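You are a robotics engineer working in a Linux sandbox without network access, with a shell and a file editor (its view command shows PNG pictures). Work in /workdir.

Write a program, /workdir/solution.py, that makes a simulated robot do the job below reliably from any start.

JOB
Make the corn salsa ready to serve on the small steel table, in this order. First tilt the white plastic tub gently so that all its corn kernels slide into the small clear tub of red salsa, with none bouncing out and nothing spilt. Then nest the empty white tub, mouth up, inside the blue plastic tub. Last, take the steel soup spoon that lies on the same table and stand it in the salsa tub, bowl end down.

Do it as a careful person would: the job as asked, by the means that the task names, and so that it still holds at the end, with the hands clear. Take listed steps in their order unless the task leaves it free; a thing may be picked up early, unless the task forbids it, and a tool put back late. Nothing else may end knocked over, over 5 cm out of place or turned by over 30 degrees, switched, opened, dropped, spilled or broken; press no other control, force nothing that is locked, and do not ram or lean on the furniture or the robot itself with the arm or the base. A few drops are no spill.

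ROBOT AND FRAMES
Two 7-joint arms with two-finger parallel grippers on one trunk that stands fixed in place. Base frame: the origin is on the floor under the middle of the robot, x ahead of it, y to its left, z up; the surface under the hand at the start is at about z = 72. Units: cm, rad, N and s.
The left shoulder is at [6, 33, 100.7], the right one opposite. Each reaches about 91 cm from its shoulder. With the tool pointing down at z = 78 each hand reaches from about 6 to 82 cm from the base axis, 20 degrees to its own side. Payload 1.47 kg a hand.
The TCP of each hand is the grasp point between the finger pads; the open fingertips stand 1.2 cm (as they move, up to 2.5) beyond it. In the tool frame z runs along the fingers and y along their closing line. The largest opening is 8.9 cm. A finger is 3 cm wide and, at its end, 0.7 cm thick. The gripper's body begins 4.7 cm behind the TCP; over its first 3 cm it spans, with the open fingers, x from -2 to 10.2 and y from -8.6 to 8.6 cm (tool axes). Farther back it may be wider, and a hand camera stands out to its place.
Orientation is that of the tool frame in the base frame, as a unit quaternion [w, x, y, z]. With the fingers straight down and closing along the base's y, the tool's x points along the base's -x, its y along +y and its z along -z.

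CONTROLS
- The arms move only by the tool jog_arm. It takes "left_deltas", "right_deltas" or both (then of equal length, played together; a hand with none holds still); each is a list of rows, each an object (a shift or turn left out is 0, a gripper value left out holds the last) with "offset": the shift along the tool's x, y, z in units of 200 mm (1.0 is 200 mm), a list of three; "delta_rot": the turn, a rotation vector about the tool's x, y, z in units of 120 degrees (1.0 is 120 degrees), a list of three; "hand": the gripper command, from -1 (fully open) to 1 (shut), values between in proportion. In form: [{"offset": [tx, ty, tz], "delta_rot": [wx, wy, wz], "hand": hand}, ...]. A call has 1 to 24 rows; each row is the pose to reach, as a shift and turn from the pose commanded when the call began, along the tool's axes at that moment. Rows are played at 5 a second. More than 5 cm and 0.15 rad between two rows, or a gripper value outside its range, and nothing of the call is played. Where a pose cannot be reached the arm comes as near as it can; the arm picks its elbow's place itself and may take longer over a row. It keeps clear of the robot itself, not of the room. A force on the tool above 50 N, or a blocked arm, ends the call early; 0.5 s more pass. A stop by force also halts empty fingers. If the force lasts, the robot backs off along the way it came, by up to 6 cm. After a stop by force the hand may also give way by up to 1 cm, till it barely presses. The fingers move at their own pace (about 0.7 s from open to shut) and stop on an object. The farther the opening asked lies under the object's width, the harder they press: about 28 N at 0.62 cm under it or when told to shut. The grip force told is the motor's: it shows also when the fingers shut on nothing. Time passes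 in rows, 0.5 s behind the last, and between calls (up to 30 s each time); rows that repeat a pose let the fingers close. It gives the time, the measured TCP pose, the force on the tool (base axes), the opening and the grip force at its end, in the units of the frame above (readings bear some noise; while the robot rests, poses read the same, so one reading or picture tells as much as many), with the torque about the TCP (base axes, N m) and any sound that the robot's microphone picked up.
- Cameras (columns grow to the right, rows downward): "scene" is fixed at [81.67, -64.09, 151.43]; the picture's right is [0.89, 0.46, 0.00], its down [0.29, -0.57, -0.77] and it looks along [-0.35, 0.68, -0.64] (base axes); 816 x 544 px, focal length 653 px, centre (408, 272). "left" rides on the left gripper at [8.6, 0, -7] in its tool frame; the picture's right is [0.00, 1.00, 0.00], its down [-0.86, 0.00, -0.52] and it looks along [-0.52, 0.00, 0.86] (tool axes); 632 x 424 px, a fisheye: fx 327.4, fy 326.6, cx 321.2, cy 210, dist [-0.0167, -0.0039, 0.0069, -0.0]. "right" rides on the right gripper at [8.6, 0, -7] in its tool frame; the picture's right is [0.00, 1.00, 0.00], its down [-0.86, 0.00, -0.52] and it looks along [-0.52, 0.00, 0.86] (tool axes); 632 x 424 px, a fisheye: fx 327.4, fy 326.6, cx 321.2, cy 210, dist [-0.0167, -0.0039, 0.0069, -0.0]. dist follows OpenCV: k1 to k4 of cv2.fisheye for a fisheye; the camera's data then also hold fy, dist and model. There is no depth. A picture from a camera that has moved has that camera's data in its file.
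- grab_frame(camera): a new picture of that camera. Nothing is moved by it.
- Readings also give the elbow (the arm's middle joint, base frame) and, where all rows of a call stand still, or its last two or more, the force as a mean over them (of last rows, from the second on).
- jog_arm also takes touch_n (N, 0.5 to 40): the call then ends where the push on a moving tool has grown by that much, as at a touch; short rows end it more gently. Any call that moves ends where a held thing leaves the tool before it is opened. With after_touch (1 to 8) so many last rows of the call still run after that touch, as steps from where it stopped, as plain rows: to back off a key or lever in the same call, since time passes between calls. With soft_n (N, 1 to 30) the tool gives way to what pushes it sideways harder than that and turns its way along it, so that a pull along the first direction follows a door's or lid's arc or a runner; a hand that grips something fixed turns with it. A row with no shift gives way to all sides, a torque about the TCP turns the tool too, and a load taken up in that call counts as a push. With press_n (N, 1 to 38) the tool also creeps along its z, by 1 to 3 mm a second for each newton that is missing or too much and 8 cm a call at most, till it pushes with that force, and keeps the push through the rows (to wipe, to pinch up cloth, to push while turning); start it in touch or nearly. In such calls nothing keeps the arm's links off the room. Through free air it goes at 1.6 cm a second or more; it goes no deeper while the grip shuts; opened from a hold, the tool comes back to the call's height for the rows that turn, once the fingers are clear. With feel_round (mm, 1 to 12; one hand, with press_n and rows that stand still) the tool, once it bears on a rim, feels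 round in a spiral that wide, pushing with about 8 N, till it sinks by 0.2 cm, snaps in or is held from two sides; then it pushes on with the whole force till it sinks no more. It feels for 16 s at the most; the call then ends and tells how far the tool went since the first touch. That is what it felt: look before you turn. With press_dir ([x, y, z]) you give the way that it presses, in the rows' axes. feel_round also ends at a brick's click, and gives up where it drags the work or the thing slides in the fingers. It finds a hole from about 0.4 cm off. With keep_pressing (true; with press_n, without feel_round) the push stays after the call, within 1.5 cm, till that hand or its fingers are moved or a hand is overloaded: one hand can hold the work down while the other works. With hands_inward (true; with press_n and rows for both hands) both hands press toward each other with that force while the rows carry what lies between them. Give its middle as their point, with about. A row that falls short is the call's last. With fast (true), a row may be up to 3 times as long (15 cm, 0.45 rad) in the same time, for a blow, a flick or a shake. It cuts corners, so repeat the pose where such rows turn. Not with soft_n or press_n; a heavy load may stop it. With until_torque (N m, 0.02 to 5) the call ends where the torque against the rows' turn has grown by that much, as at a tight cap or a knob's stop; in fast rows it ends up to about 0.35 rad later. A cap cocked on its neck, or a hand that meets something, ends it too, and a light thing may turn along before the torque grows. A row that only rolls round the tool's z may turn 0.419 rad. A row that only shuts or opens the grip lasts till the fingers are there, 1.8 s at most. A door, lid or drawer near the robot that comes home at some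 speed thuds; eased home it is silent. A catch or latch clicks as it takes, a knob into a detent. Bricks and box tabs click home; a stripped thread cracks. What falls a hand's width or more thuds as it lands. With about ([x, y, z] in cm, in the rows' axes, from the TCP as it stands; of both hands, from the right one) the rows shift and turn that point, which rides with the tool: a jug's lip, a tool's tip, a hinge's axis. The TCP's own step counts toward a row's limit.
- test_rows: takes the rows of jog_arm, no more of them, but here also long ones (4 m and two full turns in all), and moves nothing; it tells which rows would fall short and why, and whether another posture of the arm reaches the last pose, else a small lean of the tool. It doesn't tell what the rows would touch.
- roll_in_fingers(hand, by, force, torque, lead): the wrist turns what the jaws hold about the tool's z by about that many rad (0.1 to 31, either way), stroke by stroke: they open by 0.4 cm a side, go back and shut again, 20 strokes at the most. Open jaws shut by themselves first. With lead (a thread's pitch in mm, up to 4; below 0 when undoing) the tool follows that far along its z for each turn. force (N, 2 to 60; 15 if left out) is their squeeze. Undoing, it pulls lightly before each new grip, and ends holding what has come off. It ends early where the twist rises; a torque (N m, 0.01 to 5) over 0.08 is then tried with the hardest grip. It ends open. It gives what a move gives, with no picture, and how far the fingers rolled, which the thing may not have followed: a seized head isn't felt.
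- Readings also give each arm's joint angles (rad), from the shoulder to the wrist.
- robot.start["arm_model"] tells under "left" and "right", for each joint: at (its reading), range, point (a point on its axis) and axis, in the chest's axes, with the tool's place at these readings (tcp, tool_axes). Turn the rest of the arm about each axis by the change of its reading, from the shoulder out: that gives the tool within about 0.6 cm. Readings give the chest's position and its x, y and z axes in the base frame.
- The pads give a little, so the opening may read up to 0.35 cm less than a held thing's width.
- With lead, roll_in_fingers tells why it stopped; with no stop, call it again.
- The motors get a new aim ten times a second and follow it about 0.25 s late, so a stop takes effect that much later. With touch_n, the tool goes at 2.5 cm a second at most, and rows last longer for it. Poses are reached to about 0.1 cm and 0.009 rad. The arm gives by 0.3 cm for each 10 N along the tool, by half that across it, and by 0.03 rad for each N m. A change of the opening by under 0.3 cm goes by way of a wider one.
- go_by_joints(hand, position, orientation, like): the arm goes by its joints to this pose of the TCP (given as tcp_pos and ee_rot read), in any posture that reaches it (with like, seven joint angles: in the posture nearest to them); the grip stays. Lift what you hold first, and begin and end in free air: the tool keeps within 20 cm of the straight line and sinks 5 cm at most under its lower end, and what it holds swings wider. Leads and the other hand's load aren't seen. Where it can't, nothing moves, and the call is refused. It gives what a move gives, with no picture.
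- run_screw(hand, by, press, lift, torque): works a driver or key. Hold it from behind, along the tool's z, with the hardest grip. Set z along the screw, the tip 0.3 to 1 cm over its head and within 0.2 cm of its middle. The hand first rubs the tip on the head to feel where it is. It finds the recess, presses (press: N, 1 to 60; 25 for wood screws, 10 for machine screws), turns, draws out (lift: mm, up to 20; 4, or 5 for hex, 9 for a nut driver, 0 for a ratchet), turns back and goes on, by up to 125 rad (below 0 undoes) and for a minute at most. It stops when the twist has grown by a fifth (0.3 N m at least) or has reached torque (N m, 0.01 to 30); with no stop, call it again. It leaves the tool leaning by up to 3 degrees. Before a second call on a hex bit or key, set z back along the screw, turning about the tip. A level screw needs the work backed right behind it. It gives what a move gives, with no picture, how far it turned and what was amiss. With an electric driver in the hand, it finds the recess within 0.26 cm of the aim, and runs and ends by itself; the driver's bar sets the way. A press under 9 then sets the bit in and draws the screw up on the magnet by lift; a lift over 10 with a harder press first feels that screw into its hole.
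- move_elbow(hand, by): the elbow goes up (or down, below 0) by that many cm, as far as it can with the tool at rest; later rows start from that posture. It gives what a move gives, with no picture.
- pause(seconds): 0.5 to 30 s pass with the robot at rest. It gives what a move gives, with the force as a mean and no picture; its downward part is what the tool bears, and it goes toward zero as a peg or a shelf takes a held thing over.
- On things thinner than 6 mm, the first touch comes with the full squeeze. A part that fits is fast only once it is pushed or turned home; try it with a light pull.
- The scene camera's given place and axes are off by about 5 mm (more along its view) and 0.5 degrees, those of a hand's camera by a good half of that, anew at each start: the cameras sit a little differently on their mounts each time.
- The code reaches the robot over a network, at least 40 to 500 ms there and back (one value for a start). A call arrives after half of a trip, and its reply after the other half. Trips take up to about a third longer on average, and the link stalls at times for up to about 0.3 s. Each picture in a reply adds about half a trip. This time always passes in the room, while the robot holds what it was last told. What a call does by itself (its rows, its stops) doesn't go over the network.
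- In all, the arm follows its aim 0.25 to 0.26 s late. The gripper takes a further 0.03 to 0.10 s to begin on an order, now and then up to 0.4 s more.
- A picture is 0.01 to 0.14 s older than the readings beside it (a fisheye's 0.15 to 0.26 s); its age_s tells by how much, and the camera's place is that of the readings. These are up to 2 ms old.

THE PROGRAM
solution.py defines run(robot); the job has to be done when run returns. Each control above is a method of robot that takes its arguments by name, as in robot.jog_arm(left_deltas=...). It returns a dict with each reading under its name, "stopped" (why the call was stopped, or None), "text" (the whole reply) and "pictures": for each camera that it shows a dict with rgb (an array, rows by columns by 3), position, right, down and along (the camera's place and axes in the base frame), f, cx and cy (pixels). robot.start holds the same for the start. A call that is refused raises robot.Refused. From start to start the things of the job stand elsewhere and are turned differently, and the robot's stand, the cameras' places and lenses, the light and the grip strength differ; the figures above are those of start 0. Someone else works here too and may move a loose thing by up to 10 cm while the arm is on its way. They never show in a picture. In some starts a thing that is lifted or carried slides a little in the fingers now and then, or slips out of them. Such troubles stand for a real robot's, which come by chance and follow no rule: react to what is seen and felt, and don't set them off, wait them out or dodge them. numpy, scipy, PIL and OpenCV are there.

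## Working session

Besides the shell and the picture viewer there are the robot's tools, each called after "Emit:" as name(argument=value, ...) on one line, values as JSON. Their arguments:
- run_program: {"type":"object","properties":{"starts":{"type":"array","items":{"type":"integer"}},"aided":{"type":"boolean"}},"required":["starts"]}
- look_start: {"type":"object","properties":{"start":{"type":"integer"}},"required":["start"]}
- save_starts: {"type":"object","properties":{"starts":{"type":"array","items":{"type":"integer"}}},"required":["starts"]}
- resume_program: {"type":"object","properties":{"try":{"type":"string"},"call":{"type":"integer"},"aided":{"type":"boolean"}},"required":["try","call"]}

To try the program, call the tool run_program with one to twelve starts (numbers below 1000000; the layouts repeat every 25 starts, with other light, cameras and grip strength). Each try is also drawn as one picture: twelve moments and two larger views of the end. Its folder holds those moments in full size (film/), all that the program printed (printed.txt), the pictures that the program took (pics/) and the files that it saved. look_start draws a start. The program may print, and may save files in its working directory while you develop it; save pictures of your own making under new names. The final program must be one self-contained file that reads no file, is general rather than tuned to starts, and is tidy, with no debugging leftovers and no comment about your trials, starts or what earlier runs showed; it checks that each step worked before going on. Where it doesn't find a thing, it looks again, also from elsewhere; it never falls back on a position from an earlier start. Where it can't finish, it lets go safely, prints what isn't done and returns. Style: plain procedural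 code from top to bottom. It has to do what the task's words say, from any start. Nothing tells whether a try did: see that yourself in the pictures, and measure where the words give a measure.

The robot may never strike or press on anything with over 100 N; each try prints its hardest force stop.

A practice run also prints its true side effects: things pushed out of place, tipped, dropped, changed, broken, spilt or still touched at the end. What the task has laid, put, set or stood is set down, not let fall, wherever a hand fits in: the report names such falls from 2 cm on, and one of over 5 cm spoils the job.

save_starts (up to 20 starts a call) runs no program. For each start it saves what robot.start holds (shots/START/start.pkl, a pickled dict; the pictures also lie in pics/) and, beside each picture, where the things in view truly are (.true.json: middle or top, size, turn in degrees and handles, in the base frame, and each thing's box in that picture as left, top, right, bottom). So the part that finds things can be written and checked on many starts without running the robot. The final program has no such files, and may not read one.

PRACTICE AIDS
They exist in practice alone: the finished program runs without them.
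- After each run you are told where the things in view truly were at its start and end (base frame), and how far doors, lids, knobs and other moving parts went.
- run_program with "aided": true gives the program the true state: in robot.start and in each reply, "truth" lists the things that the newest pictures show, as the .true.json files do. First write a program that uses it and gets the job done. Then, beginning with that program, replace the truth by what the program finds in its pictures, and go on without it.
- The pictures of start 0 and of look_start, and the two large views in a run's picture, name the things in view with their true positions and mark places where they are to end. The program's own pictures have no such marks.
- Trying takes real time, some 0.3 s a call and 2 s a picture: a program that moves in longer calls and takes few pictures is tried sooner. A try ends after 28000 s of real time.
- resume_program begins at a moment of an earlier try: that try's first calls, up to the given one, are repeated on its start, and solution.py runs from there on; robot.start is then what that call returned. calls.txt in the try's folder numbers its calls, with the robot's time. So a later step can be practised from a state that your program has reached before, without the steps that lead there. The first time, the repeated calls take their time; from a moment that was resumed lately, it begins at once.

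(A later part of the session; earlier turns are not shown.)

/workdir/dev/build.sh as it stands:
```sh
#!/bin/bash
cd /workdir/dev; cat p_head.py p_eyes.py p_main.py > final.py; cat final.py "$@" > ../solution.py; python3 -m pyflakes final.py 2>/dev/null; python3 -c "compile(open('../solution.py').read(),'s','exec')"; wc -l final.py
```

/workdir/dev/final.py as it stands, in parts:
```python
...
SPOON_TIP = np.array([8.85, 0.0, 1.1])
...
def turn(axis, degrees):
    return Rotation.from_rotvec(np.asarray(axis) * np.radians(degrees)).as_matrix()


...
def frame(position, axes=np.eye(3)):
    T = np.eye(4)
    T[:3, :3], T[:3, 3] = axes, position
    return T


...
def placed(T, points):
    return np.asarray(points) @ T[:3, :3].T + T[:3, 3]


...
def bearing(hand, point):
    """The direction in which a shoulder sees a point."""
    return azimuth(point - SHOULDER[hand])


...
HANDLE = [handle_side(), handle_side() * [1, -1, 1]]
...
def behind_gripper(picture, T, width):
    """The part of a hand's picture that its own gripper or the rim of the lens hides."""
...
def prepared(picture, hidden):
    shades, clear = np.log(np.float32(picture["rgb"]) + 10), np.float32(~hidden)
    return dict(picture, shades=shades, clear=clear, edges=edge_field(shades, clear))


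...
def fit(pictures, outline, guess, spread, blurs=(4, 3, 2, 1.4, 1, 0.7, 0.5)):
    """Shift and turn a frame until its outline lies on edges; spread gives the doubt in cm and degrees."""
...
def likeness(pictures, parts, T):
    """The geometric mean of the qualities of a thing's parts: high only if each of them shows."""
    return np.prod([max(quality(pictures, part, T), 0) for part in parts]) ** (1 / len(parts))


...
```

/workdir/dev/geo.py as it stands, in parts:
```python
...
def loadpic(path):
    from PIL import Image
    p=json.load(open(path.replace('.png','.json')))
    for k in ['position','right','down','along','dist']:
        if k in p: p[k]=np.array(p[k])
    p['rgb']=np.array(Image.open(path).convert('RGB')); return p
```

```bash
cd /workdir/dev; cat p_eyes.py; cat digest.py; cat stray.py; cat brief.sh; cat t_fwd.py | head -60
```

```text
# ---------------------------------------------------------------- outlines

def ring(radius, height, count=72):
    angles = np.linspace(0, 2 * np.pi, count + 1)
    return np.column_stack([radius * np.cos(angles), radius * np.sin(angles), np.full_like(angles, height)])


def strokes(*lines):
    """An outline: the pairs of neighbouring points along some lines."""
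    return np.concatenate([np.stack([line[:-1], line[1:]], axis=1) for line in lines])


def handle_side():
    along = [-8.85, -7.0, -5.0, -3.0, 0.0, 2.0, 3.2, 4.3]
    heights = [0.3, 0.2, 0.45, 0.85, 1.4, 1.7, 1.55, 1.2]
    half_widths = [0.55, 0.55, 0.51, 0.44, 0.32, 0.25, 0.25, 0.27]
    x = np.linspace(-8.3, 3.7, 25)
    side = np.column_stack([x, np.interp(x, along, half_widths), np.interp(x, along, heights)])
    return strokes(side, ring(0.55, 0.3, 16)[4:9] - 8.3 * X)


def finger_outline():
    """Edges and screws of the fully open fingers, in the tool's frame."""
    ends = [([1.64, 5.17, 0.83], [1.64, 5.19, -0.52]), ([1.64, 5.25, -0.77], [1.64, 5.27, -2.77]),
            ([1.64, 4.65, 0.95], [1.64, 5.1, 0.95]), ([1.64, 4.7, 0.43], [1.64, 4.68, -2.47]),
            ([1.34, 4.45, 0.96], [-1.16, 4.45, 0.96]), ([-1.41, 4.45, 0.63], [-1.41, 4.45, -2.67])]
    lines = [np.linspace(a, b, 9) for a, b in ends]
    lines += [ring(radius, 1.64, 12)[:, ::-1] + [0, 5.42, -3.52] for radius in (0.28, 0.45)]
    return strokes(*lines, *[line * [1, -1, 1] for line in lines])


FINGERS = finger_outline()
HANDLE = [handle_side(), handle_side() * [1, -1, 1]]
BOWL = strokes(ring(1, 1.15, 32) * [2.42, 2.25, 1] + 6.55 * X)
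SPOON = HANDLE + [BOWL]
WHOLE_TUB = strokes(ring(6.64, -0.05), ring(6.27, 0.2), ring(6.12, -0.6), ring(5.03, -8.8))
TUB_BODY = np.vstack([ring(6.9, 0), ring(5.3, -TUB_HEIGHT)])
TUB_WALL = frame([0, -6.1, 0], turn(X, TUB_TAPER))
# Each tub's circle (its rim, or the edge of the salsa), the height of its mouth, and the doubt in the circle's height.
TUBS = {"white tub": (ring(6.65, 0), TABLE + TUB_HEIGHT, 0.05),
        "blue tub": (ring(6.65, 0), TABLE + TUB_HEIGHT, 0.05),
        "salsa": (ring(4.33, -2.1), TABLE + SALSA_HEIGHT, 0.25)}


# ---------------------------------------------------------------- seeing

def project(picture, points):
    """Where points of the room show in a picture, as column + 1j * row."""
    offset = points - picture["position"]
    across, depth = offset @ picture["right"] + 1j * (offset @ picture["down"]), offset @ picture["along"]
    if picture.get("model") == "fisheye":
        angle = np.arctan2(abs(across), depth)
        across *= angle * np.polyval(np.r_[picture["dist"][::-1], 1], np.minimum(angle, 1.3) ** 2) / (abs(across) + 1e-9)
    else:
        across /= np.maximum(depth, 1e-3)
    return picture["cx"] + picture["f"] * across.real + 1j * (picture["cy"] + picture.get("fy", picture["f"]) * across.imag)


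def sample(image, pixels):
    return cv2.remap(image, np.float32(np.atleast_2d(pixels.real)), np.float32(np.atleast_2d(pixels.imag)), cv2.INTER_LINEAR)


def patch(picture, points):
    """The pixels that the convex hull of some points covers."""
    pixels = project(picture, points)
    corners = np.int32(np.column_stack([pixels.real, pixels.imag]))
    return cv2.fillConvexPoly(np.zeros(picture["rgb"].shape[:2], np.uint8), cv2.convexHull(corners), 1) > 0


def behind_gripper(picture, T, width):
    """The part of a hand's picture that its own gripper or the rim of the lens hides."""
    rows, columns = np.indices(picture["rgb"].shape[:2])
    hidden = (rows > 400) | (np.hypot(columns - picture["cx"], rows - picture["cy"]) > 340)
    pad, tip = width / 2, 2.5 - 1.35 * (width / 8.9) ** 3
    finger = [(pad - 0.12, tip), (pad + 0.95, tip), (pad + 1.3, tip - 1.8), (pad + 1.3, tip - 4.8), (pad - 0.12, tip - 4.8)]
    link = [(pad, tip - 4.5), (pad + 1.6, tip - 3.9), (pad + 3.4, tip - 6.0), (7.2, -5.0), (pad + 0.5, -5.5)]
    for side in (1, -1):
        for section in (finger, link):
            hidden |= patch(picture, placed(T, [[x, side * y, z] for x in (1.7, -1.6) for y, z in section]))
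    return hidden


def edge_field(shades, clear):
    """Sharp edges and thin lines as vectors at twice their angle, so that light and dark count alike."""
    smooth = cv2.GaussianBlur(shades, (0, 0), 0.8)
    slopes = (cv2.Sobel(smooth, -1, 1, 0) + 1j * cv2.Sobel(smooth, -1, 0, 1)) / 8
    xx, xy, yy = (cv2.Sobel(smooth, -1, order, 2 - order) / 4 for order in (2, 1, 0))
    edges = -(slopes ** 2 + 1.8 * (xx - yy + 2j * xy) * (xx + yy)).mean(axis=2)
    power = abs(edges) + 1e-12
    ridge = np.maximum(power - 0.9 * cv2.GaussianBlur(power, (0, 0), 3), 0)
    edges *= ridge / power / (cv2.dilate(ridge, None) + 0.006 ** 2)
    edges *= cv2.erode(np.uint8(clear > 0.99), None, iterations=2)
    return np.float32(np.dstack([edges.real, edges.imag]))


def prepared(picture, hidden):
    shades, clear = np.log(np.float32(picture["rgb"]) + 10), np.float32(~hidden)
    return dict(picture, shades=shades, clear=clear, edges=edge_field(shades, clear))


def agreement(pictures, outline, frames, blur):
    """How well an outline lies on edges, summed over its strokes and the pictures, for each of many frames."""
    points = np.einsum("nij,skj->nski", frames[:, :3, :3], outline, optimize=True) + frames[:, None, None, :3, 3]
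    total = 0
    for picture in pictures:
        pixels = project(picture, points)
        way = (pixels[..., 1] - pixels[..., 0]) ** 2
        edges = sample(cv2.GaussianBlur(picture["edges"], (0, 0), blur), pixels.mean(axis=2))
        total += ((edges[..., 0] * way.real + edges[..., 1] * way.imag) / (abs(way) + 1e-9)).sum(axis=1)
    return total


def quality(pictures, outline, T):
    """The mean agreement of the strokes in view: near 0 on clutter, at most 1."""
    seen = sum(sample(picture["clear"], project(picture, placed(T, outline[:, 0]))).sum() for picture in pictures)
    return agreement(pictures, outline, T[None], 0.7)[0] / max(seen, 0.5 * len(outline) * len(pictures))


def fit(pictures, outline, guess, spread, blurs=(4, 3, 2, 1.4, 1, 0.7, 0.5)):
    """Shift and turn a frame until its outline lies on edges; spread gives the doubt in cm and degrees."""
    random = np.random.default_rng(0)
    middle, scatter = np.zeros(6), np.diag(np.square(spread, dtype=float))
    for blur in blurs:
        tries = random.multivariate_normal(middle, scatter, 400)
        frames = np.tile(np.eye(4), (len(tries), 1, 1))
        frames[:, :3, :3] = Rotation.from_rotvec(np.radians(tries[:, 3:])).as_matrix()
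        frames[:, :3, 3] = tries[:, :3]
        order = np.argsort(-agreement(pictures, outline, guess @ frames, blur))[:16]
        middle, scatter = tries[order].mean(axis=0), 1.5 * np.cov(tries[order].T) + 0.04 * scatter
    return guess @ frames[order[0]]


def sweep(pictures, parts, height, centre, reach, yaws=(0,), count=8, cell=0.12):
    """The likeliest frames of a thing that stands level at a known height, within reach of a centre."""
    margin, size = int(10 / cell), int(2 * reach / cell)
    ticks = (np.arange(size + 2 * margin) - margin) * cell - reach
    x, y = np.meshgrid(centre[0] + ticks, centre[1] + ticks)
    planes = {}
    for level in set(np.round(np.concatenate(parts)[:, 0, 2] / 0.4)):
        edges = 0
        for picture in pictures:
            pixels = project(picture, np.dstack([x, y, np.full_like(x, height + 0.4 * level)]))
            edges += edge_field(sample(picture["shades"], pixels), sample(picture["clear"], pixels))
        planes[level] = cv2.split(cv2.GaussianBlur(edges, (0, 0), 1.0))

    def scores(outline, yaw):
        total = np.zeros((size, size), np.float32)
        for a, b in outline @ turn(Z, yaw).T:
            column, row = margin + np.int32(np.round((a + b)[:2] / 2 / cell))
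            way = np.exp(2j * np.arctan2(b[1] - a[1], b[0] - a[0]))
            for edges, weight in zip(planes[np.round(a[2] / 0.4)], (way.real, way.imag)):
                total = cv2.scaleAdd(edges[row:row + size, column:column + size], weight, total)
        return np.maximum(total, 0)

    best, best_yaw = np.zeros((2, size, size), np.float32)
    for yaw in yaws:
        score = np.prod([scores(outline, yaw) for outline in parts], axis=0)
        best_yaw[score > best] = yaw
        best = np.maximum(best, score)
    rows, columns = np.nonzero((best == cv2.dilate(best, np.ones((15, 15)))) & (best > 0))
    order = np.argsort(-best[rows, columns])[:count]
    return [frame([x[0, column + margin], y[row + margin, 0], height], turn(Z, best_yaw[row, column]))
            for row, column in zip(rows[order], columns[order])]

import sys,re,json,glob,numpy as np
for r in sys.argv[1:]:
    L=open(r+'/log.txt').read().split('\n'); out=[r.split('/')[-1]]
    cal=[l.split(None,1)[1] for l in L if l.startswith('  calib')]
    q={}; e={}
    for l in L:
        m=re.match(r'  match (\w+).* q ([\d.]+) (.*)',l)
        if m:
            q.setdefault(m[1],[]).append(float(m[2]))
            v=eval(m[3]); 
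            if v and v[1]: e.setdefault(m[1],[]).append(np.hypot(*v[1]))
    out+=['%s q%.2f e%.1f'%(k,min(v),max(e.get(k,[0]))) for k,v in q.items()]
    H=[re.match(r'  hold q ([\d.]+) lean ([-\d.]+) roll ([-\d.]+).* err (.*) tilt',l) for l in L if l.startswith('  hold')]
    if H: out.append('hold q%.2f lean %.0f..%.0f e%.1f'%(min(float(m[1]) for m in H),max(float(m[2]) for m in H),min(float(m[2]) for m in H),max(np.hypot(*(eval(m[4]) or [0,0])) for m in H)))
    out.append('corn '+''.join(l.split()[1][0] for l in L if l.startswith('  corn')))
    out+=[l.strip() for l in L if l.startswith('  nested')]
    groups=[]; tag=None
    for l in L:
        if l.startswith('PIC'): tag=json.loads(l[4:])['tag']; groups.append([tag,[]])
        if l.startswith('  likeness'): groups[-1][1].append(float(l.split()[1]))
    s=''
    for tag,v in groups:
        if not v: continue
        v=sorted(v)[::-1]
        s+=' S%.2f/%.2f'%tuple((v+[0])[:2]) if 'search_spoon' in tag else ' up%.2f'%v[0] if tag.startswith('stand') else ' %.2f'%v[0]
    out.append('spoon'+s)
    last=[json.loads(l[4:]) for l in L if l.startswith('PIC')][-1]['truth'].get('soup spoon')
    if last: out.append('tilt %s'%last[0][1])
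    print(' | '.join(out))
    for l in L:
        if 'REFUSED' in l or 'sound' in l.lower() or 'heard' in l.lower() or ('stopped' in l and 'changed' not in l): print('    ',l[:230])
    for l in open(r+'/printed.txt').read().split('\n'):
        if l and not l.startswith('The corn is in'): print('    >',l[:200])
"""Scan the hand pictures of runs for kernel-sized yellow blobs on the table plane; show the best candidates."""
import sys,glob,json,os
sys.path.insert(0,'/workdir/dev')
import numpy as np, cv2, geo
exec(open('/workdir/dev/final.py').read())
C=0.08; xs=np.arange(22,100,C); ys=np.arange(-42,40,C); gx,gy=np.meshgrid(xs,ys); G=np.dstack([gx,gy,np.full_like(gx,72.25)])
def scan(run):
    S=0; W=0; tops=[]
    files=[f for f in sorted(glob.glob(run+'/pics/*.png')) if 'scene' not in f and '/000_' not in f]
    last=max(i for i,f in enumerate(files) if 'left' in f and abs(geo.loadpic(f)['right'][2])>0.75)
    for f in files[last+1:]:
        p=geo.loadpic(f)
        if p['along'][2]>-0.45: continue
        px=project(p,G); dist=np.linalg.norm(G-p['position'],axis=2)
        ok=(px.real>3)&(px.real<628)&(px.imag>3)&(px.imag<400)&(dist<48)&((G-p['position'])@p['along']>0)
        L=np.log(np.float32(p['rgb'])+10); y=sample(L[...,1]-L[...,2]-0.9*np.abs(L[...,0]-L[...,1]-0.15),px)
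        blob=cv2.GaussianBlur(y,(0,0),2.2)
        ringk=np.zeros((25,25),np.uint8); cv2.circle(ringk,(12,12),11,1,1)
        s=(blob-cv2.dilate(blob,ringk))*ok
        for _ in range(3):
            r,c=np.unravel_index(s.argmax(),s.shape); tops.append((float(s[r,c]),xs[c],ys[r],f,px[r,c])); s[max(r-20,0):r+20,max(c-20,0):c+20]=0
    return sorted(tops,key=lambda t:-t[0])
ims=[]
for run in sys.argv[1:]:
    T=scan(run); keep=[]
    for t in T:
        if all(np.hypot(t[1]-k[1],t[2]-k[2])>1.5 for k in keep): keep.append(t)
    keep=keep[:2]
    print(os.path.basename(run),' '.join('%.2f@(%.0f,%.0f)#%s'%(t[0],t[1],t[2],os.path.basename(t[3])[:5]) for t in keep))
    for t in keep:
        im=cv2.copyMakeBorder(cv2.imread(t[3]),40,40,40,40,0); x,y=int(t[4].real),int(t[4].imag)
        im=cv2.resize(im[y+16:y+64,x+16:x+64],(120,120),interpolation=cv2.INTER_CUBIC)
        cv2.putText(im,'%s %.2f'%(run.split('start')[1],t[0]),(2,12),0,.42,(255,0,0),1,cv2.LINE_AA); ims.append(im)
while len(ims)%12: ims.append(np.zeros_like(ims[0]))
cv2.imwrite('/tmp/a.png',np.vstack([np.hstack(ims[i:i+12]) for i in range(0,len(ims),12)]))
#!/bin/bash
# brief.sh run : perception lines + stops
grep -v '^PIC' $1/log.txt | grep -v '^[0-9]* \(jog\|go_\).*[a-z_] $' | cut -c1-190

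def take_spoon(robot):
    search_spoon(robot)
    spoon = places["spoon"]
    move(robot, "right", raised(tcp("right"), 8))
    set_fingers(robot, "right", 2.9)
    swing(robot, "right", raised(spoon @ handle_grip(0, 3.6), 22))
    grip = choose_grip(robot, spoon)
    move(robot, "right", raised(spoon @ grip, 14))
    for least, height, step in ((0.2, 8, 0.5), (0.2, 2.5, 0.5), (0.17, -1, 0.25)):
        confirm_spoon(look(robot, "right"), least)
        if move(robot, "right", raised(places["spoon"] @ grip, height), step=step, touch_n=3):
            break
    if tcp("right")[2, 3] > TABLE + grip[2, 3] + 0.4:
        misses.append(("grip", spoon @ grip))
        raise Setback("the hand met something above the spoon")
    set_fingers(robot, "right", 0)
    holds["right"] = inv(places["spoon"]) @ tcp("right")
    check_grip(robot, "right")
    above = raised(tcp("right"), 22)
    move(robot, "right", raised(tcp("right"), 9), step=1)
    move(robot, "right", above, step=2.5)
    spot = above[:3, 3] + max(0, 34 - above[0, 3]) * X
    swing(robot, "right", tool_pose(spot, bearing("right", spot) + 35, 0))
```

```bash
cd /workdir/dev; ./build.sh p_log.py
```

```text
846 final.py
```

Emit:
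run_program(starts=[216,219,222,223,224,203,207,211], aided=true)

```text
start 216: the program ran to its end; ended at 214 s after 97 calls; force stops 0; side effects: none; picture: runs/049_start216/film.png
truly, at the start (base frame, cm): plastic tub middle [84.0, 27.0, 76.5], turned -1.0 degrees; salsa tub middle [59.9, -1.5, 77.1], turned -106.0 degrees; plastic tub middle [77.8, 4.0, 76.5], turned 75.0 degrees; soup spoon middle [47.6, -29.3, 72.9], turned 21.0 degrees; tostada middle [34.4, -7.1, 76.5], turned 30.0 degrees; tostada middle [34.8, -7.0, 75.8], turned -20.0 degrees; tostada middle [34.3, -6.6, 75.1], turned -70.0 degrees; tostada middle [34.8, -7.0, 74.4], turned -120.0 degrees; tostada middle [34.2, -7.1, 73.7], turned -170.0 degrees; sealed chilli powder jar middle [26.0, 8.0, 81.5], turned 90.0 degrees; tostada middle [34.9, -6.8, 73.0], turned 140.0 degrees; tostada middle [34.1, -6.9, 72.3], turned 90.0 degrees
truly, at the end (base frame, cm): plastic tub middle [77.6, 3.6, 79.6], turned -28.0 degrees; salsa tub middle [59.9, -1.5, 77.1], turned -106.0 degrees; plastic tub middle [77.6, 3.5, 76.5], turned 74.0 degrees; soup spoon middle [61.2, 1.9, 80.4], turned -114.0 degrees; foil ball middle [51.0, 25.0, 74.3], turned 120.0 degrees; tortilla middle [66.3, -20.7, 72.2]; tostada middle [34.4, -7.1, 76.5], turned 30.0 degrees; tostada middle [34.8, -7.0, 75.8], turned -20.0 degrees; tostada middle [34.3, -6.6, 75.1], turned -70.0 degrees; tostada middle [34.8, -7.0, 74.4], turned -120.0 degrees; sealed napkin pack middle [42.0, 10.5, 77.0], turned 102.0 degrees; tostada middle [34.2, -7.1, 73.7], turned -170.0 degrees; tostada middle [34.9, -6.8, 73.0], turned 140.0 degrees; tostada middle [34.1, -6.9, 72.3], turned 90.0 degrees;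 sealed chilli powder jar middle [26.0, 8.0, 81.5], turned 90.0 degrees; green bucket middle [92.0, -24.0, 83.5], turned 140.0 degrees
truly, parts that move: bucket handle turns from 93 (shut) to -93 (open) degrees: 93 at the start, 93 to 93 on the way, 93 at the end
The corn is in the salsa, the white tub is in the blue one, and the spoon stands in the salsa.

start 219: the program ran to its end; ended at 210 s after 96 calls; force stops 0; side effects: none; picture: runs/049_start219/film.png
truly, at the start (base frame, cm): plastic tub middle [67.2, 22.8, 76.5], turned 177.0 degrees; salsa tub middle [52.5, -1.6, 77.1], turned 90.0 degrees; plastic tub middle [66.5, 6.3, 76.5], turned 6.0 degrees; soup spoon middle [32.0, -21.3, 72.9], turned -25.0 degrees; sealed chilli powder jar middle [26.0, 13.0, 81.5], turned 90.0 degrees; sealed napkin pack middle [42.0, 15.5, 77.0], turned 102.0 degrees; tostada middle [34.4, -2.1, 76.5], turned 30.0 degrees; tostada middle [34.8, -2.0, 75.8], turned -20.0 degrees; tostada middle [34.3, -1.6, 75.1], turned -70.0 degrees; tostada middle [34.8, -2.0, 74.4], turned -120.0 degrees
truly, at the end (base frame, cm): plastic tub middle [66.4, 6.1, 79.6], turned 162.0 degrees; salsa tub middle [52.5, -1.6, 77.1], turned 90.0 degrees; plastic tub middle [66.3, 6.1, 76.5], turned 7.0 degrees; soup spoon middle [54.0, 1.6, 80.3], turned -114.0 degrees; tostada middle [34.4, -2.1, 76.5], turned 30.0 degrees; tostada middle [34.8, -2.0, 75.8], turned -20.0 degrees; tostada middle [34.3, -1.6, 75.1], turned -70.0 degrees; foil ball middle [51.0, 30.0, 74.3], turned 120.0 degrees; tostada middle [34.8, -2.0, 74.4], turned -120.0 degrees; tostada middle [34.2, -2.1, 73.7], turned -170.0 degrees; tostada middle [34.9, -1.8, 73.0],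 turned 140.0 degrees; tostada middle [34.1, -1.9, 72.3], turned 90.0 degrees; tortilla middle [66.3, -15.7, 72.2]; sealed napkin pack middle [42.0, 15.5, 77.0], turned 102.0 degrees; sealed chilli powder jar middle [26.0, 13.0, 81.5], turned 90.0 degrees
truly, parts that move: bucket handle turns from 93 (shut) to -93 (open) degrees: 93 at the start, 93 to 93 on the way, 93 at the end
The corn is in the salsa, the white tub is in the blue one, and the spoon stands in the salsa.

start 222: the program ran to its end; ended at 220 s after 98 calls; force stops 0; side effects: none; picture: runs/049_start222/film.png
truly, at the start (base frame, cm): plastic tub middle [72.4, 27.1, 76.5], turned 123.0 degrees; salsa tub middle [52.9, -8.7, 77.1], turned -2.0 degrees; plastic tub middle [65.6, 6.5, 76.5], turned 161.0 degrees; soup spoon middle [28.3, -27.7, 72.9], turned 10.0 degrees; tostada middle [34.4, -7.1, 76.5], turned 30.0 degrees; tostada middle [34.8, -7.0, 75.8], turned -20.0 degrees; sealed chilli powder jar middle [26.0, 8.0, 81.5], turned 90.0 degrees; tostada middle [34.3, -6.6, 75.1], turned -70.0 degrees; tostada middle [34.8, -7.0, 74.4], turned -120.0 degrees; tostada middle [34.2, -7.1, 73.7], turned -170.0 degrees; tostada middle [34.9, -6.8, 73.0], turned 140.0 degrees; sealed napkin pack middle [42.0, 10.5, 77.0], turned 102.0 degrees; tostada middle [34.1, -6.9, 72.3], turned 90.0 degrees
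truly, at the end (base frame, cm): plastic tub middle [65.5, 6.6, 79.5], turned 101.0 degrees; salsa tub middle [52.9, -8.7, 77.1], turned -2.0 degrees; plastic tub middle [65.5, 6.6, 76.5], turned 154.0 degrees; soup spoon middle [54.5, -5.6, 80.3], turned -121.0 degrees; tortilla middle [66.3, -20.7, 72.2]; tostada middle [34.4, -7.1, 76.5], turned 30.0 degrees; tostada middle [34.8, -7.0, 75.8], turned -20.0 degrees; tostada middle [34.8, -7.0, 74.4], turned -120.0 degrees; tostada middle [34.3, -6.6, 75.1], turned -70.0 degrees; tostada middle [34.2, -7.1, 73.7], turned -170.0 degrees; tostada middle [34.9, -6.8, 73.0], turned 140.0 degrees; foil ball middle [51.0, 25.0, 74.3], turned 120.0 degrees; sealed napkin pack middle [42.0, 10.5, 77.0], turned 102.0 degrees; sealed chilli powder jar middle [26.0, 8.0, 81.5], turned 90.0 degrees; green bucket middle [92.0, -24.0, 83.5], turned 140.0 degrees
The corn is in the salsa, the white tub is in the blue one, and the spoon stands in the salsa.

start 223: the program ran to its end; ended at 209 s after 97 calls; force stops 0; side effects: none; picture: runs/049_start223/film.png
truly, at the start (base frame, cm): plastic tub middle [76.8, 31.5, 76.5], turned 1.0 degrees; salsa tub middle [52.7, -5.0, 77.1], turned -97.0 degrees; plastic tub middle [77.5, 5.1, 76.5], turned 94.0 degrees; soup spoon middle [48.2, -28.6, 72.9], turned 17.0 degrees; tostada middle [34.4, -7.1, 76.5], turned 30.0 degrees; tostada middle [34.8, -7.1, 75.8], turned -20.0 degrees; sealed chilli powder jar middle [26.0, 8.0, 81.5], turned 90.0 degrees; tostada middle [34.3, -6.6, 75.1], turned -70.0 degrees; tostada middle [34.8, -7.0, 74.4], turned -120.0 degrees; tostada middle [34.2, -7.1, 73.7], turned -170.0 degrees
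truly, at the end (base frame, cm): plastic tub middle [77.5, 5.0, 79.7], turned -22.0 degrees; salsa tub middle [52.7, -5.0, 77.1], turned -97.0 degrees; plastic tub middle [77.5, 5.0, 76.5], turned 92.0 degrees; soup spoon middle [54.3, -1.9, 80.3], turned -119.0 degrees; tostada middle [34.4, -7.1, 76.5], turned 30.0 degrees; tostada middle [34.8, -7.1, 75.8], turned -20.0 degrees; tostada middle [34.3, -6.6, 75.1], turned -70.0 degrees; tostada middle [34.8, -7.0, 74.4], turned -120.0 degrees; tostada middle [34.2, -7.1, 73.7], turned -170.0 degrees; foil ball middle [51.0, 24.9, 74.3], turned 120.0 degrees; tostada middle [34.9, -6.8, 73.0], turned 140.0 degrees; tostada middle [34.1, -6.9, 72.3], turned 90.0 degrees; tortilla middle [66.3, -20.7, 72.2]; sealed napkin pack middle [42.0, 10.5, 77.0], turned 102.0 degrees; sealed chilli powder jar middle [26.0, 8.0, 81.5], turned 90.0 degrees
truly, parts that move: bucket handle turns from 93 (shut) to -93 (open) degrees: 93 at the start, 93 to 93 on the way, 93 at the end
The corn is in the salsa, the white tub is in the blue one, and the spoon stands in the salsa.

start 224: the program ran to its end; ended at 198 s after 93 calls; force stops 0; side effects: none; picture: runs/049_start224/film.png
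truly, at the start (base frame, cm): plastic tub middle [70.6, 23.2, 76.5], turned -149.0 degrees; salsa tub middle [56.5, -13.4, 77.1], turned 85.0 degrees; plastic tub middle [74.1, 1.5, 76.5], turned 0.0 degrees; soup spoon middle [36.5, -32.7, 72.9], turned 177.0 degrees; tostada middle [34.5, -12.1, 76.5], turned 30.0 degrees; tostada middle [34.8, -12.0, 75.8], turned -20.0 degrees; tostada middle [34.3, -11.6, 75.1], turned -70.0 degrees; sealed chilli powder jar middle [26.0, 3.0, 81.5], turned 90.0 degrees; tostada middle [34.8, -12.0, 74.4], turned -120.0 degrees; tostada middle [34.2, -12.1, 73.7], turned -170.0 degrees; tostada middle [34.9, -11.8, 73.0], turned 140.0 degrees; tostada middle [34.1, -11.9, 72.3], turned 90.0 degrees; sealed napkin pack middle [42.0, 5.5, 77.0], turned 102.0 degrees
truly, at the end (base frame, cm): plastic tub middle [73.7, 1.8, 79.7], turned -161.0 degrees; salsa tub middle [56.5, -13.4, 77.1], turned 85.0 degrees; plastic tub middle [73.7, 1.8, 76.5], turned 5.0 degrees; soup spoon middle [58.3, -10.5, 80.2], turned -122.0 degrees; tostada middle [34.5, -12.1, 76.5], turned 30.0 degrees; tostada middle [34.8, -12.0, 75.8], turned -20.0 degrees; tostada middle [34.3, -11.6, 75.1], turned -70.0 degrees; tostada middle [34.8, -12.0, 74.4], turned -120.0 degrees; tortilla middle [66.3, -25.7, 72.2]; foil ball middle [51.0, 20.0, 74.3], turned 120.0 degrees; tostada middle [34.2, -12.1, 73.7], turned -170.0 degrees; tostada middle [34.9, -11.8, 73.0], turned 140.0 degrees; tostada middle [34.1, -11.9, 72.3], turned 90.0 degrees; sealed napkin pack middle [42.0, 5.5, 77.0], turned 102.0 degrees; sealed chilli powder jar middle [26.0, 3.0, 81.5], turned 90.0 degrees
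truly, parts that move: bucket handle turns from 93 (shut) to -93 (open) degrees: 93 at the start, 93 to 93 on the way, 93 at the end
The corn is in the salsa, the white tub is in the blue one, and the spoon stands in the salsa.

start 203: the program ran to its end; ended at 215 s after 95 calls; force stops 0; side effects: none; picture: runs/049_start203/film.png
truly, at the start (base frame, cm): plastic tub middle [82.6, 29.8, 76.5], turned 130.0 degrees; salsa tub middle [69.6, -2.0, 77.1], turned 3.0 degrees; plastic tub middle [77.0, 12.0, 76.5], turned 90.0 degrees; soup spoon middle [43.7, -22.0, 72.9], turned 146.0 degrees; tostada middle [39.4, -2.1, 76.5], turned 30.0 degrees; tostada middle [39.8, -2.0, 75.8], turned -20.0 degrees; sealed chilli powder jar middle [31.0, 13.0, 81.5], turned 90.0 degrees; tostada middle [39.3, -1.6, 75.1], turned -70.0 degrees
truly, at the end (base frame, cm): plastic tub middle [77.0, 12.0, 79.6], turned 108.0 degrees; salsa tub middle [69.6, -2.0, 77.1], turned 3.0 degrees; plastic tub middle [77.0, 12.0, 76.5], turned 91.0 degrees; soup spoon middle [71.4, 1.1, 80.4], turned -120.0 degrees; tortilla middle [71.3, -15.7, 72.2]; foil ball middle [56.0, 30.0, 74.3], turned 120.0 degrees; sealed napkin pack middle [47.0, 15.5, 77.0], turned 102.0 degrees; tostada middle [39.4, -2.1, 76.5], turned 30.0 degrees; tostada middle [39.8, -2.0, 75.8], turned -20.0 degrees; tostada middle [39.3, -1.6, 75.1], turned -70.0 degrees; tostada middle [39.8, -2.0, 74.4], turned -120.0 degrees; green bucket middle [97.0, -19.0, 83.5], turned 140.0 degrees; tostada middle [39.2, -2.1, 73.7], turned -170.0 degrees; tostada middle [39.9, -1.8, 73.0], turned 140.0 degrees; sealed chilli powder jar middle [31.0, 13.0, 81.5], turned 90.0 degrees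; tostada middle [39.1, -1.9, 72.3], turned 90.0 degrees
truly, parts that move: bucket handle turns from 93 (shut) to -93 (open) degrees: 93 at the start, 93 to 93 on the way, 93 at the end
The corn is in the salsa, the white tub is in the blue one, and the spoon stands in the salsa.

start 207: the program ran to its end; ended at 226 s after 93 calls; force stops 0; side effects: none; picture: runs/049_start207/film.png
truly, at the start (base frame, cm): plastic tub middle [91.4, 24.2, 76.5], turned 31.0 degrees; salsa tub middle [61.2, -3.1, 77.1], turned 0.0 degrees; plastic tub middle [81.2, 5.7, 76.5], turned 14.0 degrees; soup spoon middle [33.3, -30.4, 72.9], turned -149.0 degrees; sealed chilli powder jar middle [31.0, 3.0, 81.5], turned 90.0 degrees; tostada middle [39.5, -12.1, 76.5], turned 30.0 degrees; sealed napkin pack middle [47.0, 5.5, 77.0], turned 102.0 degrees; tostada middle [39.8, -12.0, 75.8], turned -20.0 degrees; tostada middle [39.3, -11.6, 75.1], turned -70.0 degrees; tostada middle [39.8, -12.0, 74.4], turned -120.0 degrees; tostada middle [39.2, -12.1, 73.7], turned -170.0 degrees; tostada middle [39.9, -11.8, 73.0], turned 140.0 degrees; tostada middle [39.1, -11.9, 72.3], turned 90.0 degrees; foil ball middle [56.0, 20.0, 74.3], turned 120.0 degrees
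truly, at the end (base frame, cm): plastic tub middle [80.8, 5.8, 79.6], turned 21.0 degrees; salsa tub middle [61.2, -3.1, 77.1], turned 0.0 degrees; plastic tub middle [80.7, 5.7, 76.5], turned 21.0 degrees; soup spoon middle [62.4, -0.1, 80.1], turned -117.0 degrees; tostada middle [39.5, -12.1, 76.5], turned 30.0 degrees; tostada middle [39.8, -12.0, 75.8], turned -20.0 degrees; tostada middle [39.3, -11.6, 75.1], turned -70.0 degrees; sealed napkin pack middle [47.0, 5.5, 77.0], turned 102.0 degrees; tostada middle [39.8, -12.0, 74.4], turned -120.0 degrees; tostada middle [39.2, -12.1, 73.7], turned -170.0 degrees; tostada middle [39.9, -11.8, 73.0], turned 140.0 degrees; foil ball middle [56.0, 20.0, 74.3], turned 120.0 degrees; tostada middle [39.1, -11.9, 72.3], turned 90.0 degrees; tortilla middle [71.3, -25.7, 72.2]; sealed chilli powder jar middle [31.0, 3.0, 81.5], turned 90.0 degrees
truly, parts that move: bucket handle turns from 93 (shut) to -93 (open) degrees: 93 at the start, 93 to 93 on the way, 93 at the end
The corn is in the salsa, the white tub is in the blue one, and the spoon stands in the salsa.

start 211: the program ran to its end; ended at 247 s after 98 calls; force stops 0; side effects: none; picture: runs/049_start211/film.png
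truly, at the start (base frame, cm): plastic tub middle [80.9, 26.7, 76.5], turned -44.0 degrees; salsa tub middle [52.5, -6.6, 77.1], turned 90.0 degrees; plastic tub middle [70.7, 3.0, 76.5], turned 156.0 degrees; soup spoon middle [38.9, -28.0, 72.9], turned -19.0 degrees; tostada middle [34.4, -7.1, 76.5], turned 30.0 degrees; tostada middle [34.8, -7.0, 75.8], turned -20.0 degrees; tostada middle [34.3, -6.6, 75.1], turned -70.0 degrees; tostada middle [34.8, -7.0, 74.4], turned -120.0 degrees; tostada middle [34.2, -7.1, 73.7], turned -170.0 degrees; tostada middle [34.9, -6.8, 73.0], turned 140.0 degrees; sealed chilli powder jar middle [26.0, 8.0, 81.5], turned 90.0 degrees; tostada middle [34.1, -6.9, 72.3], turned 90.0 degrees; sealed napkin pack middle [42.0, 10.5, 77.0], turned 102.0 degrees
truly, at the end (base frame, cm): plastic tub middle [70.4, 3.0, 79.6], turned -75.0 degrees; salsa tub middle [52.5, -6.6, 77.1], turned 90.0 degrees; plastic tub middle [70.3, 3.0, 76.5], turned 157.0 degrees; soup spoon middle [54.1, -3.5, 80.3], turned -115.0 degrees; tostada middle [34.4, -7.1, 76.5], turned 30.0 degrees; tostada middle [34.8, -7.0, 75.8], turned -20.0 degrees; tostada middle [34.3, -6.6, 75.1], turned -70.0 degrees; tostada middle [34.8, -7.0, 74.4], turned -120.0 degrees; foil ball middle [51.0, 25.0, 74.3], turned 120.0 degrees; tostada middle [34.2, -7.1, 73.7], turned -170.0 degrees; tostada middle [34.9, -6.8, 73.0], turned 140.0 degrees; tortilla middle [66.3, -20.7, 72.2]; sealed napkin pack middle [42.0, 10.5, 77.0], turned 102.0 degrees; sealed chilli powder jar middle [26.0, 8.0, 81.5], turned 90.0 degrees
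truly, parts that move: bucket handle turns from 93 (shut) to -93 (open) degrees: 93 at the start, 93 to 93 on the way, 93 at the end
The corn is in the salsa, the white tub is in the blue one, and the spoon stands in the salsa.
```

```bash
cd /workdir; ls runs | tail -12; python3 dev/digest.py runs/049_*
```

```text
047_start44
047_start47
047_start48
048_start41
049_start203
049_start207
049_start211
049_start216
049_start219
049_start222
049_start223
049_start224
049_start203 | white q0.52 e0.6 | blue q0.76 e0.1 | salsa q0.55 e0.6 | hold q0.32 lean 34..24 e0.3 | corn TFF | nested 0.36 [0.05 0.09 3.16] | spoon S0.40/0.16 0.44 0.43 0.28 up0.55 | tilt 62
049_start207 | white q0.57 e0.3 | blue q0.73 e0.1 | salsa q0.43 e0.3 | hold q0.33 lean 35..34 e0.2 | corn TFF | nested 0.3 [-0.43 -0.45  3.12] | spoon S0.19/0.14 0.35 0.38 0.36 up0.51 | tilt 61
049_start211 | white q0.57 e0.6 | blue q0.73 e0.2 | salsa q0.44 e0.5 | hold q0.36 lean 31..26 e0.3 | corn TFF | nested 0.32 [-0.49 -0.51  3.26] | spoon S0.34/0.14 0.42 0.39 0.39 up0.60 | tilt 63
049_start216 | white q0.54 e0.6 | blue q0.77 e0.1 | salsa q0.42 e0.7 | hold q0.31 lean 34..29 e0.4 | corn TFF | nested 0.31 [ 0.08 -0.34  2.99] | spoon S0.33/0.13 0.45 0.43 0.49 up0.58 | tilt 64
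049_start219 | white q0.41 e0.2 | blue q0.76 e0.2 | salsa q0.49 e0.6 | hold q0.34 lean 35..34 e0.1 | corn TFF | nested 0.3 [0.04 0.03 3.17] | spoon S0.24/0.18 0.47 0.48 0.43 up0.64 | tilt 62
049_start222 | white q0.55 e0.4 | blue q0.83 e0.2 | salsa q0.52 e0.7 | hold q0.38 lean 35..34 e0.2 | corn TFF | nested 0.31 [0.01 0.23 2.97] | spoon S0.24/0.13 0.47 0.50 0.48 up0.33 up0.35 | tilt 64
049_start223 | white q0.58 e0.5 | blue q0.74 e0.1 | salsa q0.45 e0.7 | hold q0.37 lean 34..34 e0.4 | corn TFF | nested 0.26 [0.49 0.15 2.89] | spoon S0.29/0.11 0.46 0.44 0.36 up0.60 | tilt 63
049_start224 | white q0.46 e0.2 | blue q0.71 e0.2 | salsa q0.49 e0.6 | hold q0.32 lean 35..34 e0.3 | corn TFF | nested 0.28 [-0.07  0.48  3.06] | spoon S0.32/0.13 0.33 0.34 0.29 up0.50 | tilt 62
```

```bash
cd /workdir; ls runs/049_start222/pics | tail -12; python3 - <<'E'
import glob,cv2,numpy as np
f=sorted(glob.glob('runs/049_start222/pics/*right.png'))[-2:]
g=sorted(glob.glob('runs/049_start219/pics/*right.png'))[-1:]+sorted(glob.glob('runs/049_start207/pics/*right.png'))[-1:]
cv2.imwrite('/tmp/a.png',np.vstack([np.hstack([cv2.imread(x) for x in f]),np.hstack([cv2.imread(x) for x in g])]))
E
for r in runs/0[234]*; do [ -f $r/log.txt ] && python3 dev/digest.py $r 2>/dev/null | head -1 | grep -o '^[0-9_a-z]*\|up[0-9.]*' | tr '\n' ' ' | grep up; done | tr '\n' ';' | cut -c1-4000
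```

```text
103_right.json
103_right.png
111_right.json
111_right.png
114_right.json
114_right.png
119_right.json
119_right.png
123_right.json
123_right.png
125_right.json
125_right.png
020_start83 up0.66 ;020_start84 up0.57 ;020_start85 up0.50 ;020_start86 up0.63 ;020_start87 up0.53 ;020_start89 up0.65 ;021_start113 up0.44 ;021_start138 up0.49 ;021_start88 up0.45 ;024_start101 up0.18 up0.00 up0.17 ;024_start102 up0.64 ;024_start103 up0.62 ;024_start109 up0.68 ;025_start101 up0.48 ;025_start102 up0.72 ;025_start106 up0.63 ;025_start110 up0.63 ;025_start112 up0.67 ;026_start127 up0.65 ;026_start131 up0.58 ;030_start151 up0.54 ;030_start153 up0.43 ;030_start155 up0.62 ;030_start157 up0.52 ;030_start158 up0.60 ;030_start159 up0.58 ;030_start161 up0.71 ;030_start163 up0.44 ;030_start164 up0.65 ;030_start176 up0.65 ;033_start24 up0.50 ;041_start22 up0.49 ;041_start41 up0.52 ;041_start44 up0.66 ;041_start47 up0.40 ;041_start48 up0.66 ;041_start49 up0.58 ;047_start41 up0.53 ;047_start44 up0.67 ;047_start47 up0.41 ;047_start48 up0.69 ;049_start203 up0.55 ;049_start207 up0.51 ;049_start211 up0.60 ;049_start216 up0.58 ;049_start219 up0.64 ;049_start222 up0.33 up0.35 ;049_start223 up0.60 ;049_start224 up0.50 ;
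```

View /tmp/a.png

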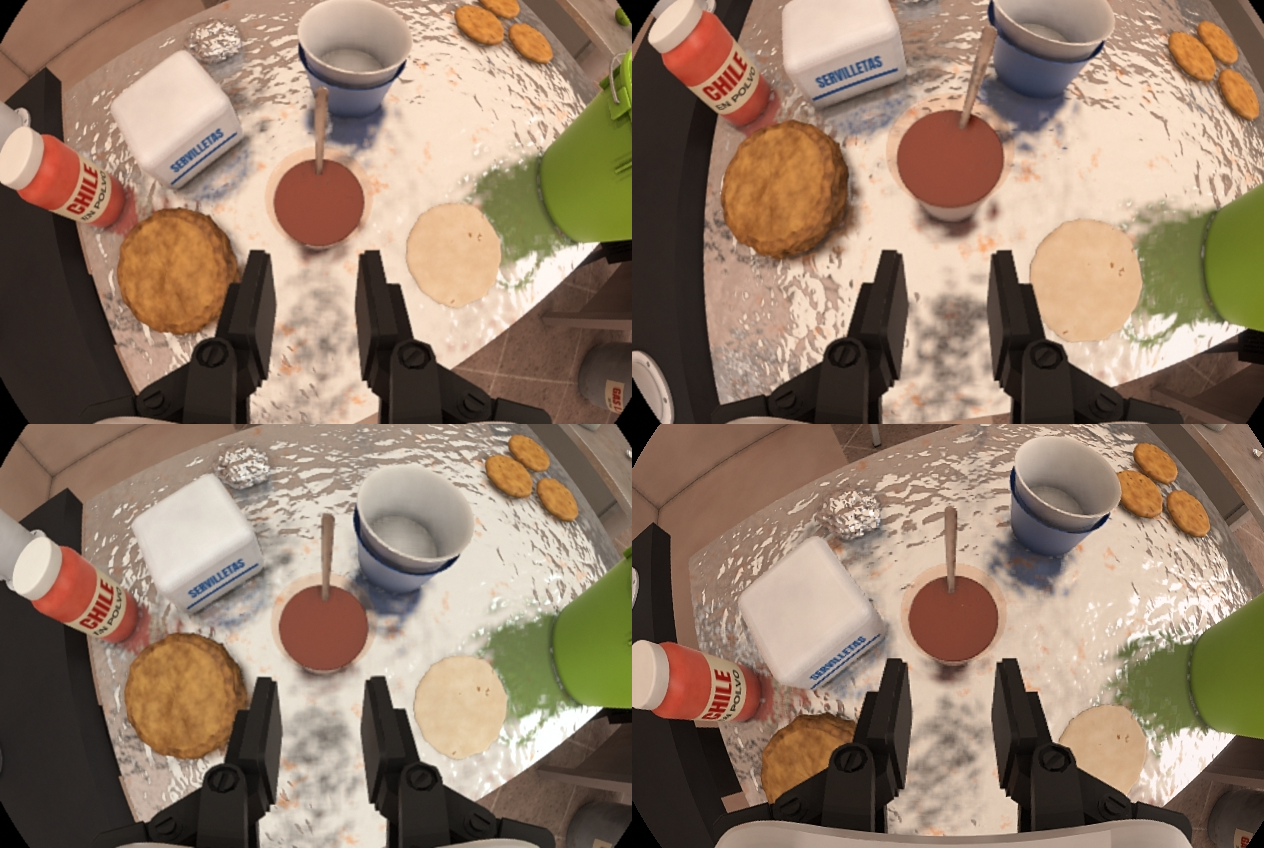

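```bash
cd /workdir; cat dev/geo.py | head -40; cat > dev/t_up.py <<'E'
import sys,glob,json,os
sys.path.insert(0,'/workdir/dev')
import numpy as np, cv2, geo
exec(open('/workdir/dev/final.py').read())
from multiprocessing import Pool
def score(picture, salsa, way, roll):
    leaning = frame([-1.0, 0, -9.7], turn(Z, 180) @ turn(Y, 64) @ turn(X, roll)) @ frame(-SPOON_TIP)
    sides = [placed(leaning, side[side[:, 0, 0] < 0]) for side in HANDLE]
    fits = [fit([picture], np.concatenate(sides), frame(salsa, turn(Z, way + aside)), [0.6, 0.4, 0.3, 3, 3, 8],
                blurs=(6, 4, 3, 2, 1.4, 1, 0.7)) for aside in (0, -20, 20)]
    return max(likeness([picture], sides, T) for T in fits)
def job(run):
    P=[json.loads(l[4:]) for l in open(run+'/log.txt') if l.startswith('PIC')]
    files=[f for f in sorted(glob.glob(run+'/pics/*.png')) if '/000_' not in f]
    if len(files)!=len(P) or not P[-1]['tag'].startswith('stand_spoon'): return run,None
    p=geo.loadpic(files[-1]); e=P[-1]; T=np.array(e['tcp'])
    p['position']=p['position']-T[:3,:3]@np.array(e['err'])
    p=prepared(p,behind_gripper(p,T,3.2))
    s=np.array(e['places']['salsa'])[:3,3]; way=bearing('right',s)+35
    return run,[round(float(score(p,s,way,0)),2)]+[round(float(score(p,s,way+d,0)),2) for d in (65,-65,100,-100)]
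if __name__=='__main__':
    R=Pool(4).map(job,sys.argv[1:])
    neg=[]
    for r,v in R:
        if v: print(os.path.basename(r),v); neg+=v[1:]
    print(np.percentile(neg,[50,75,90,95,100]))
E
nproc; timeout 550 python3 dev/t_up.py runs/030_* runs/041_* runs/047_* runs/049_*
```

```text
import numpy as np, pickle, json, cv2
def load(i): return pickle.load(open(f'/workdir/shots/{i}/start.pkl','rb'))
def truth(i):
    th={}
    for c in ['scene','left','right']:
        for t in json.load(open(f'/workdir/shots/{i}/pics/000_{c}.true.json'))['things']:
            th[(t['name'],tuple(t['centre']))]=t
    return list(th.values())
def proj(p,P):
    P=np.asarray(P,float); d=P-p['position']
    x,y,z=d@p['right'],d@p['down'],d@p['along']
    if p.get('model')=='fisheye':
        r=np.hypot(x,y); th=np.arctan2(r,z); k=p['dist']
        td=th*(1+k[0]*th**2+k[1]*th**4+k[2]*th**6+k[3]*th**8); s=td/np.maximum(r,1e-9)
        return np.stack([p['cx']+p['f']*x*s,p['cy']+p['fy']*y*s],-1)
    return np.stack([p['cx']+p['f']*x/z,p['cy']+p['f']*y/z],-1)
def ray(p,uv):
    uv=np.asarray(uv,float)
    a=(uv[...,0]-p['cx'])/p['f']; b=(uv[...,1]-p['cy'])/p.get('fy',p['f'])
    if p.get('model')=='fisheye':
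        td=np.hypot(a,b); th=td.copy(); k=p['dist']
        for _ in range(8): th=td/(1+k[0]*th**2+k[1]*th**4+k[2]*th**6+k[3]*th**8)
        s=np.sin(th)/np.maximum(td,1e-9); a,b,c=a*s,b*s,np.cos(th)
    else: c=np.ones_like(a)
    d=a[...,None]*p['right']+b[...,None]*p['down']+c[...,None]*p['along']
    return d/np.linalg.norm(d,axis=-1,keepdims=True)
def onz(p,uv,z):
    d=ray(p,uv); return p['position']+d*((z-p['position'][2])/d[...,2])[...,None]
def loadpic(path):
    from PIL import Image
    p=json.load(open(path.replace('.png','.json')))
    for k in ['position','right','down','along','dist']:
        if k in p: p[k]=np.array(p[k])
    p['rgb']=np.array(Image.open(path).convert('RGB')); return p
2
030_start151 [0.54, 0.49, 0.53, 0.18, 0.17]
030_start153 [0.44, 0.32, 0.41, 0.26, 0.3]
030_start155 [0.63, 0.62, 0.57, 0.28, 0.58]
030_start157 [0.52, 0.52, 0.51, 0.18, 0.22]
030_start158 [0.61, 0.6, 0.55, 0.24, 0.19]
030_start159 [0.58, 0.52, 0.55, 0.27, 0.12]
030_start161 [0.71, 0.71, 0.31, 0.35, 0.15]
030_start163 [0.45, 0.15, 0.44, 0.45, 0.24]
030_start164 [0.65, 0.64, 0.54, 0.16, 0.23]
030_start176 [0.63, 0.58, 0.59, 0.23, 0.22]
041_start22 [0.49, 0.47, 0.25, 0.42, 0.38]
041_start41 [0.52, 0.52, 0.51, 0.43, 0.17]
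041_start44 [0.66, 0.6, 0.59, 0.18, 0.29]
041_start47 [0.41, 0.4, 0.21, 0.32, 0.48]
041_start48 [0.68, 0.65, 0.66, 0.22, 0.28]
041_start49 [0.58, 0.39, 0.51, 0.29, 0.52]
047_start41 [0.53, 0.53, 0.34, 0.37, 0.13]
047_start44 [0.62, 0.65, 0.64, 0.29, 0.23]
047_start47 [0.42, 0.42, 0.41, 0.38, 0.54]
047_start48 [0.68, 0.65, 0.65, 0.2, 0.1]
049_start203 [0.54, 0.51, 0.48, 0.49, 0.11]
049_start207 [0.51, 0.51, 0.51, 0.2, 0.17]
049_start211 [0.6, 0.6, 0.41, 0.15, 0.21]
049_start216 [0.57, 0.57, 0.52, 0.28, 0.13]
049_start219 [0.64, 0.63, 0.64, 0.31, 0.28]
049_start222 [0.35, 0.45, 0.18, 0.47, 0.4]
049_start223 [0.55, 0.53, 0.55, 0.2, 0.39]
049_start224 [0.5, 0.32, 0.41, 0.43, 0.31]
[0.405  0.5225 0.6    0.6445 0.71  ]
```

```bash
cd /workdir; cat > dev/t_up.py <<'E'
import sys,glob,json,os
sys.path.insert(0,'/workdir/dev')
import numpy as np, cv2, geo
exec(open('/workdir/dev/final.py').read())
from multiprocessing import Pool
def score(picture, salsa, way, roll):
    leaning = frame([-1.0, 0, -9.7], turn(Z, 180) @ turn(Y, 64) @ turn(X, roll)) @ frame(-SPOON_TIP)
    sides = [placed(leaning, side[side[:, 0, 0] < 0]) for side in HANDLE]
    f=lambda aside,bl,sp: likeness([picture], sides,fit([picture], np.concatenate(sides), frame(salsa, turn(Z, way + aside)), sp, blurs=bl))
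    a=max(f(x,(6, 4, 3, 2, 1.4, 1, 0.7),[0.6, 0.4, 0.3, 3, 3, 8]) for x in (0,-20,20))
    b=max(f(x,(3, 2, 1.4, 1, 0.7),[0.5, 0.3, 0.3, 2, 2, 4]) for x in range(-24,25,8))
    return round(float(a),2),round(float(b),2)
def job(run):
    P=[json.loads(l[4:]) for l in open(run+'/log.txt') if l.startswith('PIC')]
    files=[f for f in sorted(glob.glob(run+'/pics/*.png')) if '/000_' not in f]
    if len(files)!=len(P) or not P[-1]['tag'].startswith('stand_spoon'): return run,None
    I=[i for i,e in enumerate(P) if e['tag']=='stand_spoon']
    out=[]
    for i in [I[0]]+I[3:]:
        p=geo.loadpic(files[i]); e=P[i]; T=np.array(e['tcp'])
        p['position']=p['position']-T[:3,:3]@np.array(e['err'])
        p=prepared(p,behind_gripper(p,T,3.2 if i!=I[0] else 0.5))
        s=np.array(P[-1]['places']['salsa'])[:3,3]; way=bearing('right',s)+35
        out.append(score(p,s,way,0))
    return run,out
if __name__=='__main__':
    for r,v in Pool(2).map(job,sys.argv[1:]):
        if v: print(os.path.basename(r),'none',v[0],'up',v[1:])
E
timeout 550 python3 dev/t_up.py runs/030_* runs/041_* runs/047_* runs/049_*
```

```text
030_start151 none (0.3, 0.17) up [(0.54, 0.54)]
030_start153 none (0.23, 0.24) up [(0.44, 0.43)]
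030_start155 none (0.26, 0.15) up [(0.63, 0.62)]
030_start157 none (0.41, 0.38) up [(0.52, 0.52)]
030_start158 none (0.44, 0.28) up [(0.61, 0.58)]
030_start159 none (0.31, 0.2) up [(0.58, 0.54)]
030_start161 none (0.34, 0.18) up [(0.71, 0.69)]
030_start163 none (0.33, 0.18) up [(0.45, 0.44)]
030_start164 none (0.15, 0.31) up [(0.65, 0.61)]
030_start176 none (0.21, 0.12) up [(0.63, 0.61)]
041_start22 none (0.24, 0.19) up [(0.49, 0.49)]
041_start41 none (0.33, 0.21) up [(0.52, 0.52)]
041_start44 none (0.2, 0.1) up [(0.66, 0.66)]
041_start47 none (0.4, 0.27) up [(0.41, 0.4)]
041_start48 none (0.27, 0.13) up [(0.68, 0.66)]
041_start49 none (0.27, 0.23) up [(0.58, 0.56)]
047_start41 none (0.4, 0.18) up [(0.53, 0.49)]
047_start44 none (0.21, 0.12) up [(0.62, 0.6)]
047_start47 none (0.39, 0.28) up [(0.42, 0.4)]
047_start48 none (0.36, 0.18) up [(0.68, 0.66)]
049_start203 none (0.24, 0.14) up [(0.54, 0.54)]
049_start207 none (0.25, 0.1) up [(0.51, 0.51)]
049_start211 none (0.16, 0.15) up [(0.6, 0.6)]
049_start216 none (0.34, 0.2) up [(0.57, 0.55)]
049_start219 none (0.23, 0.15) up [(0.64, 0.64)]
049_start222 none (0.41, 0.29) up [(0.33, 0.32), (0.35, 0.35)]
049_start223 none (0.13, 0.1) up [(0.55, 0.55)]
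049_start224 none (0.18, 0.13) up [(0.5, 0.5)]
```

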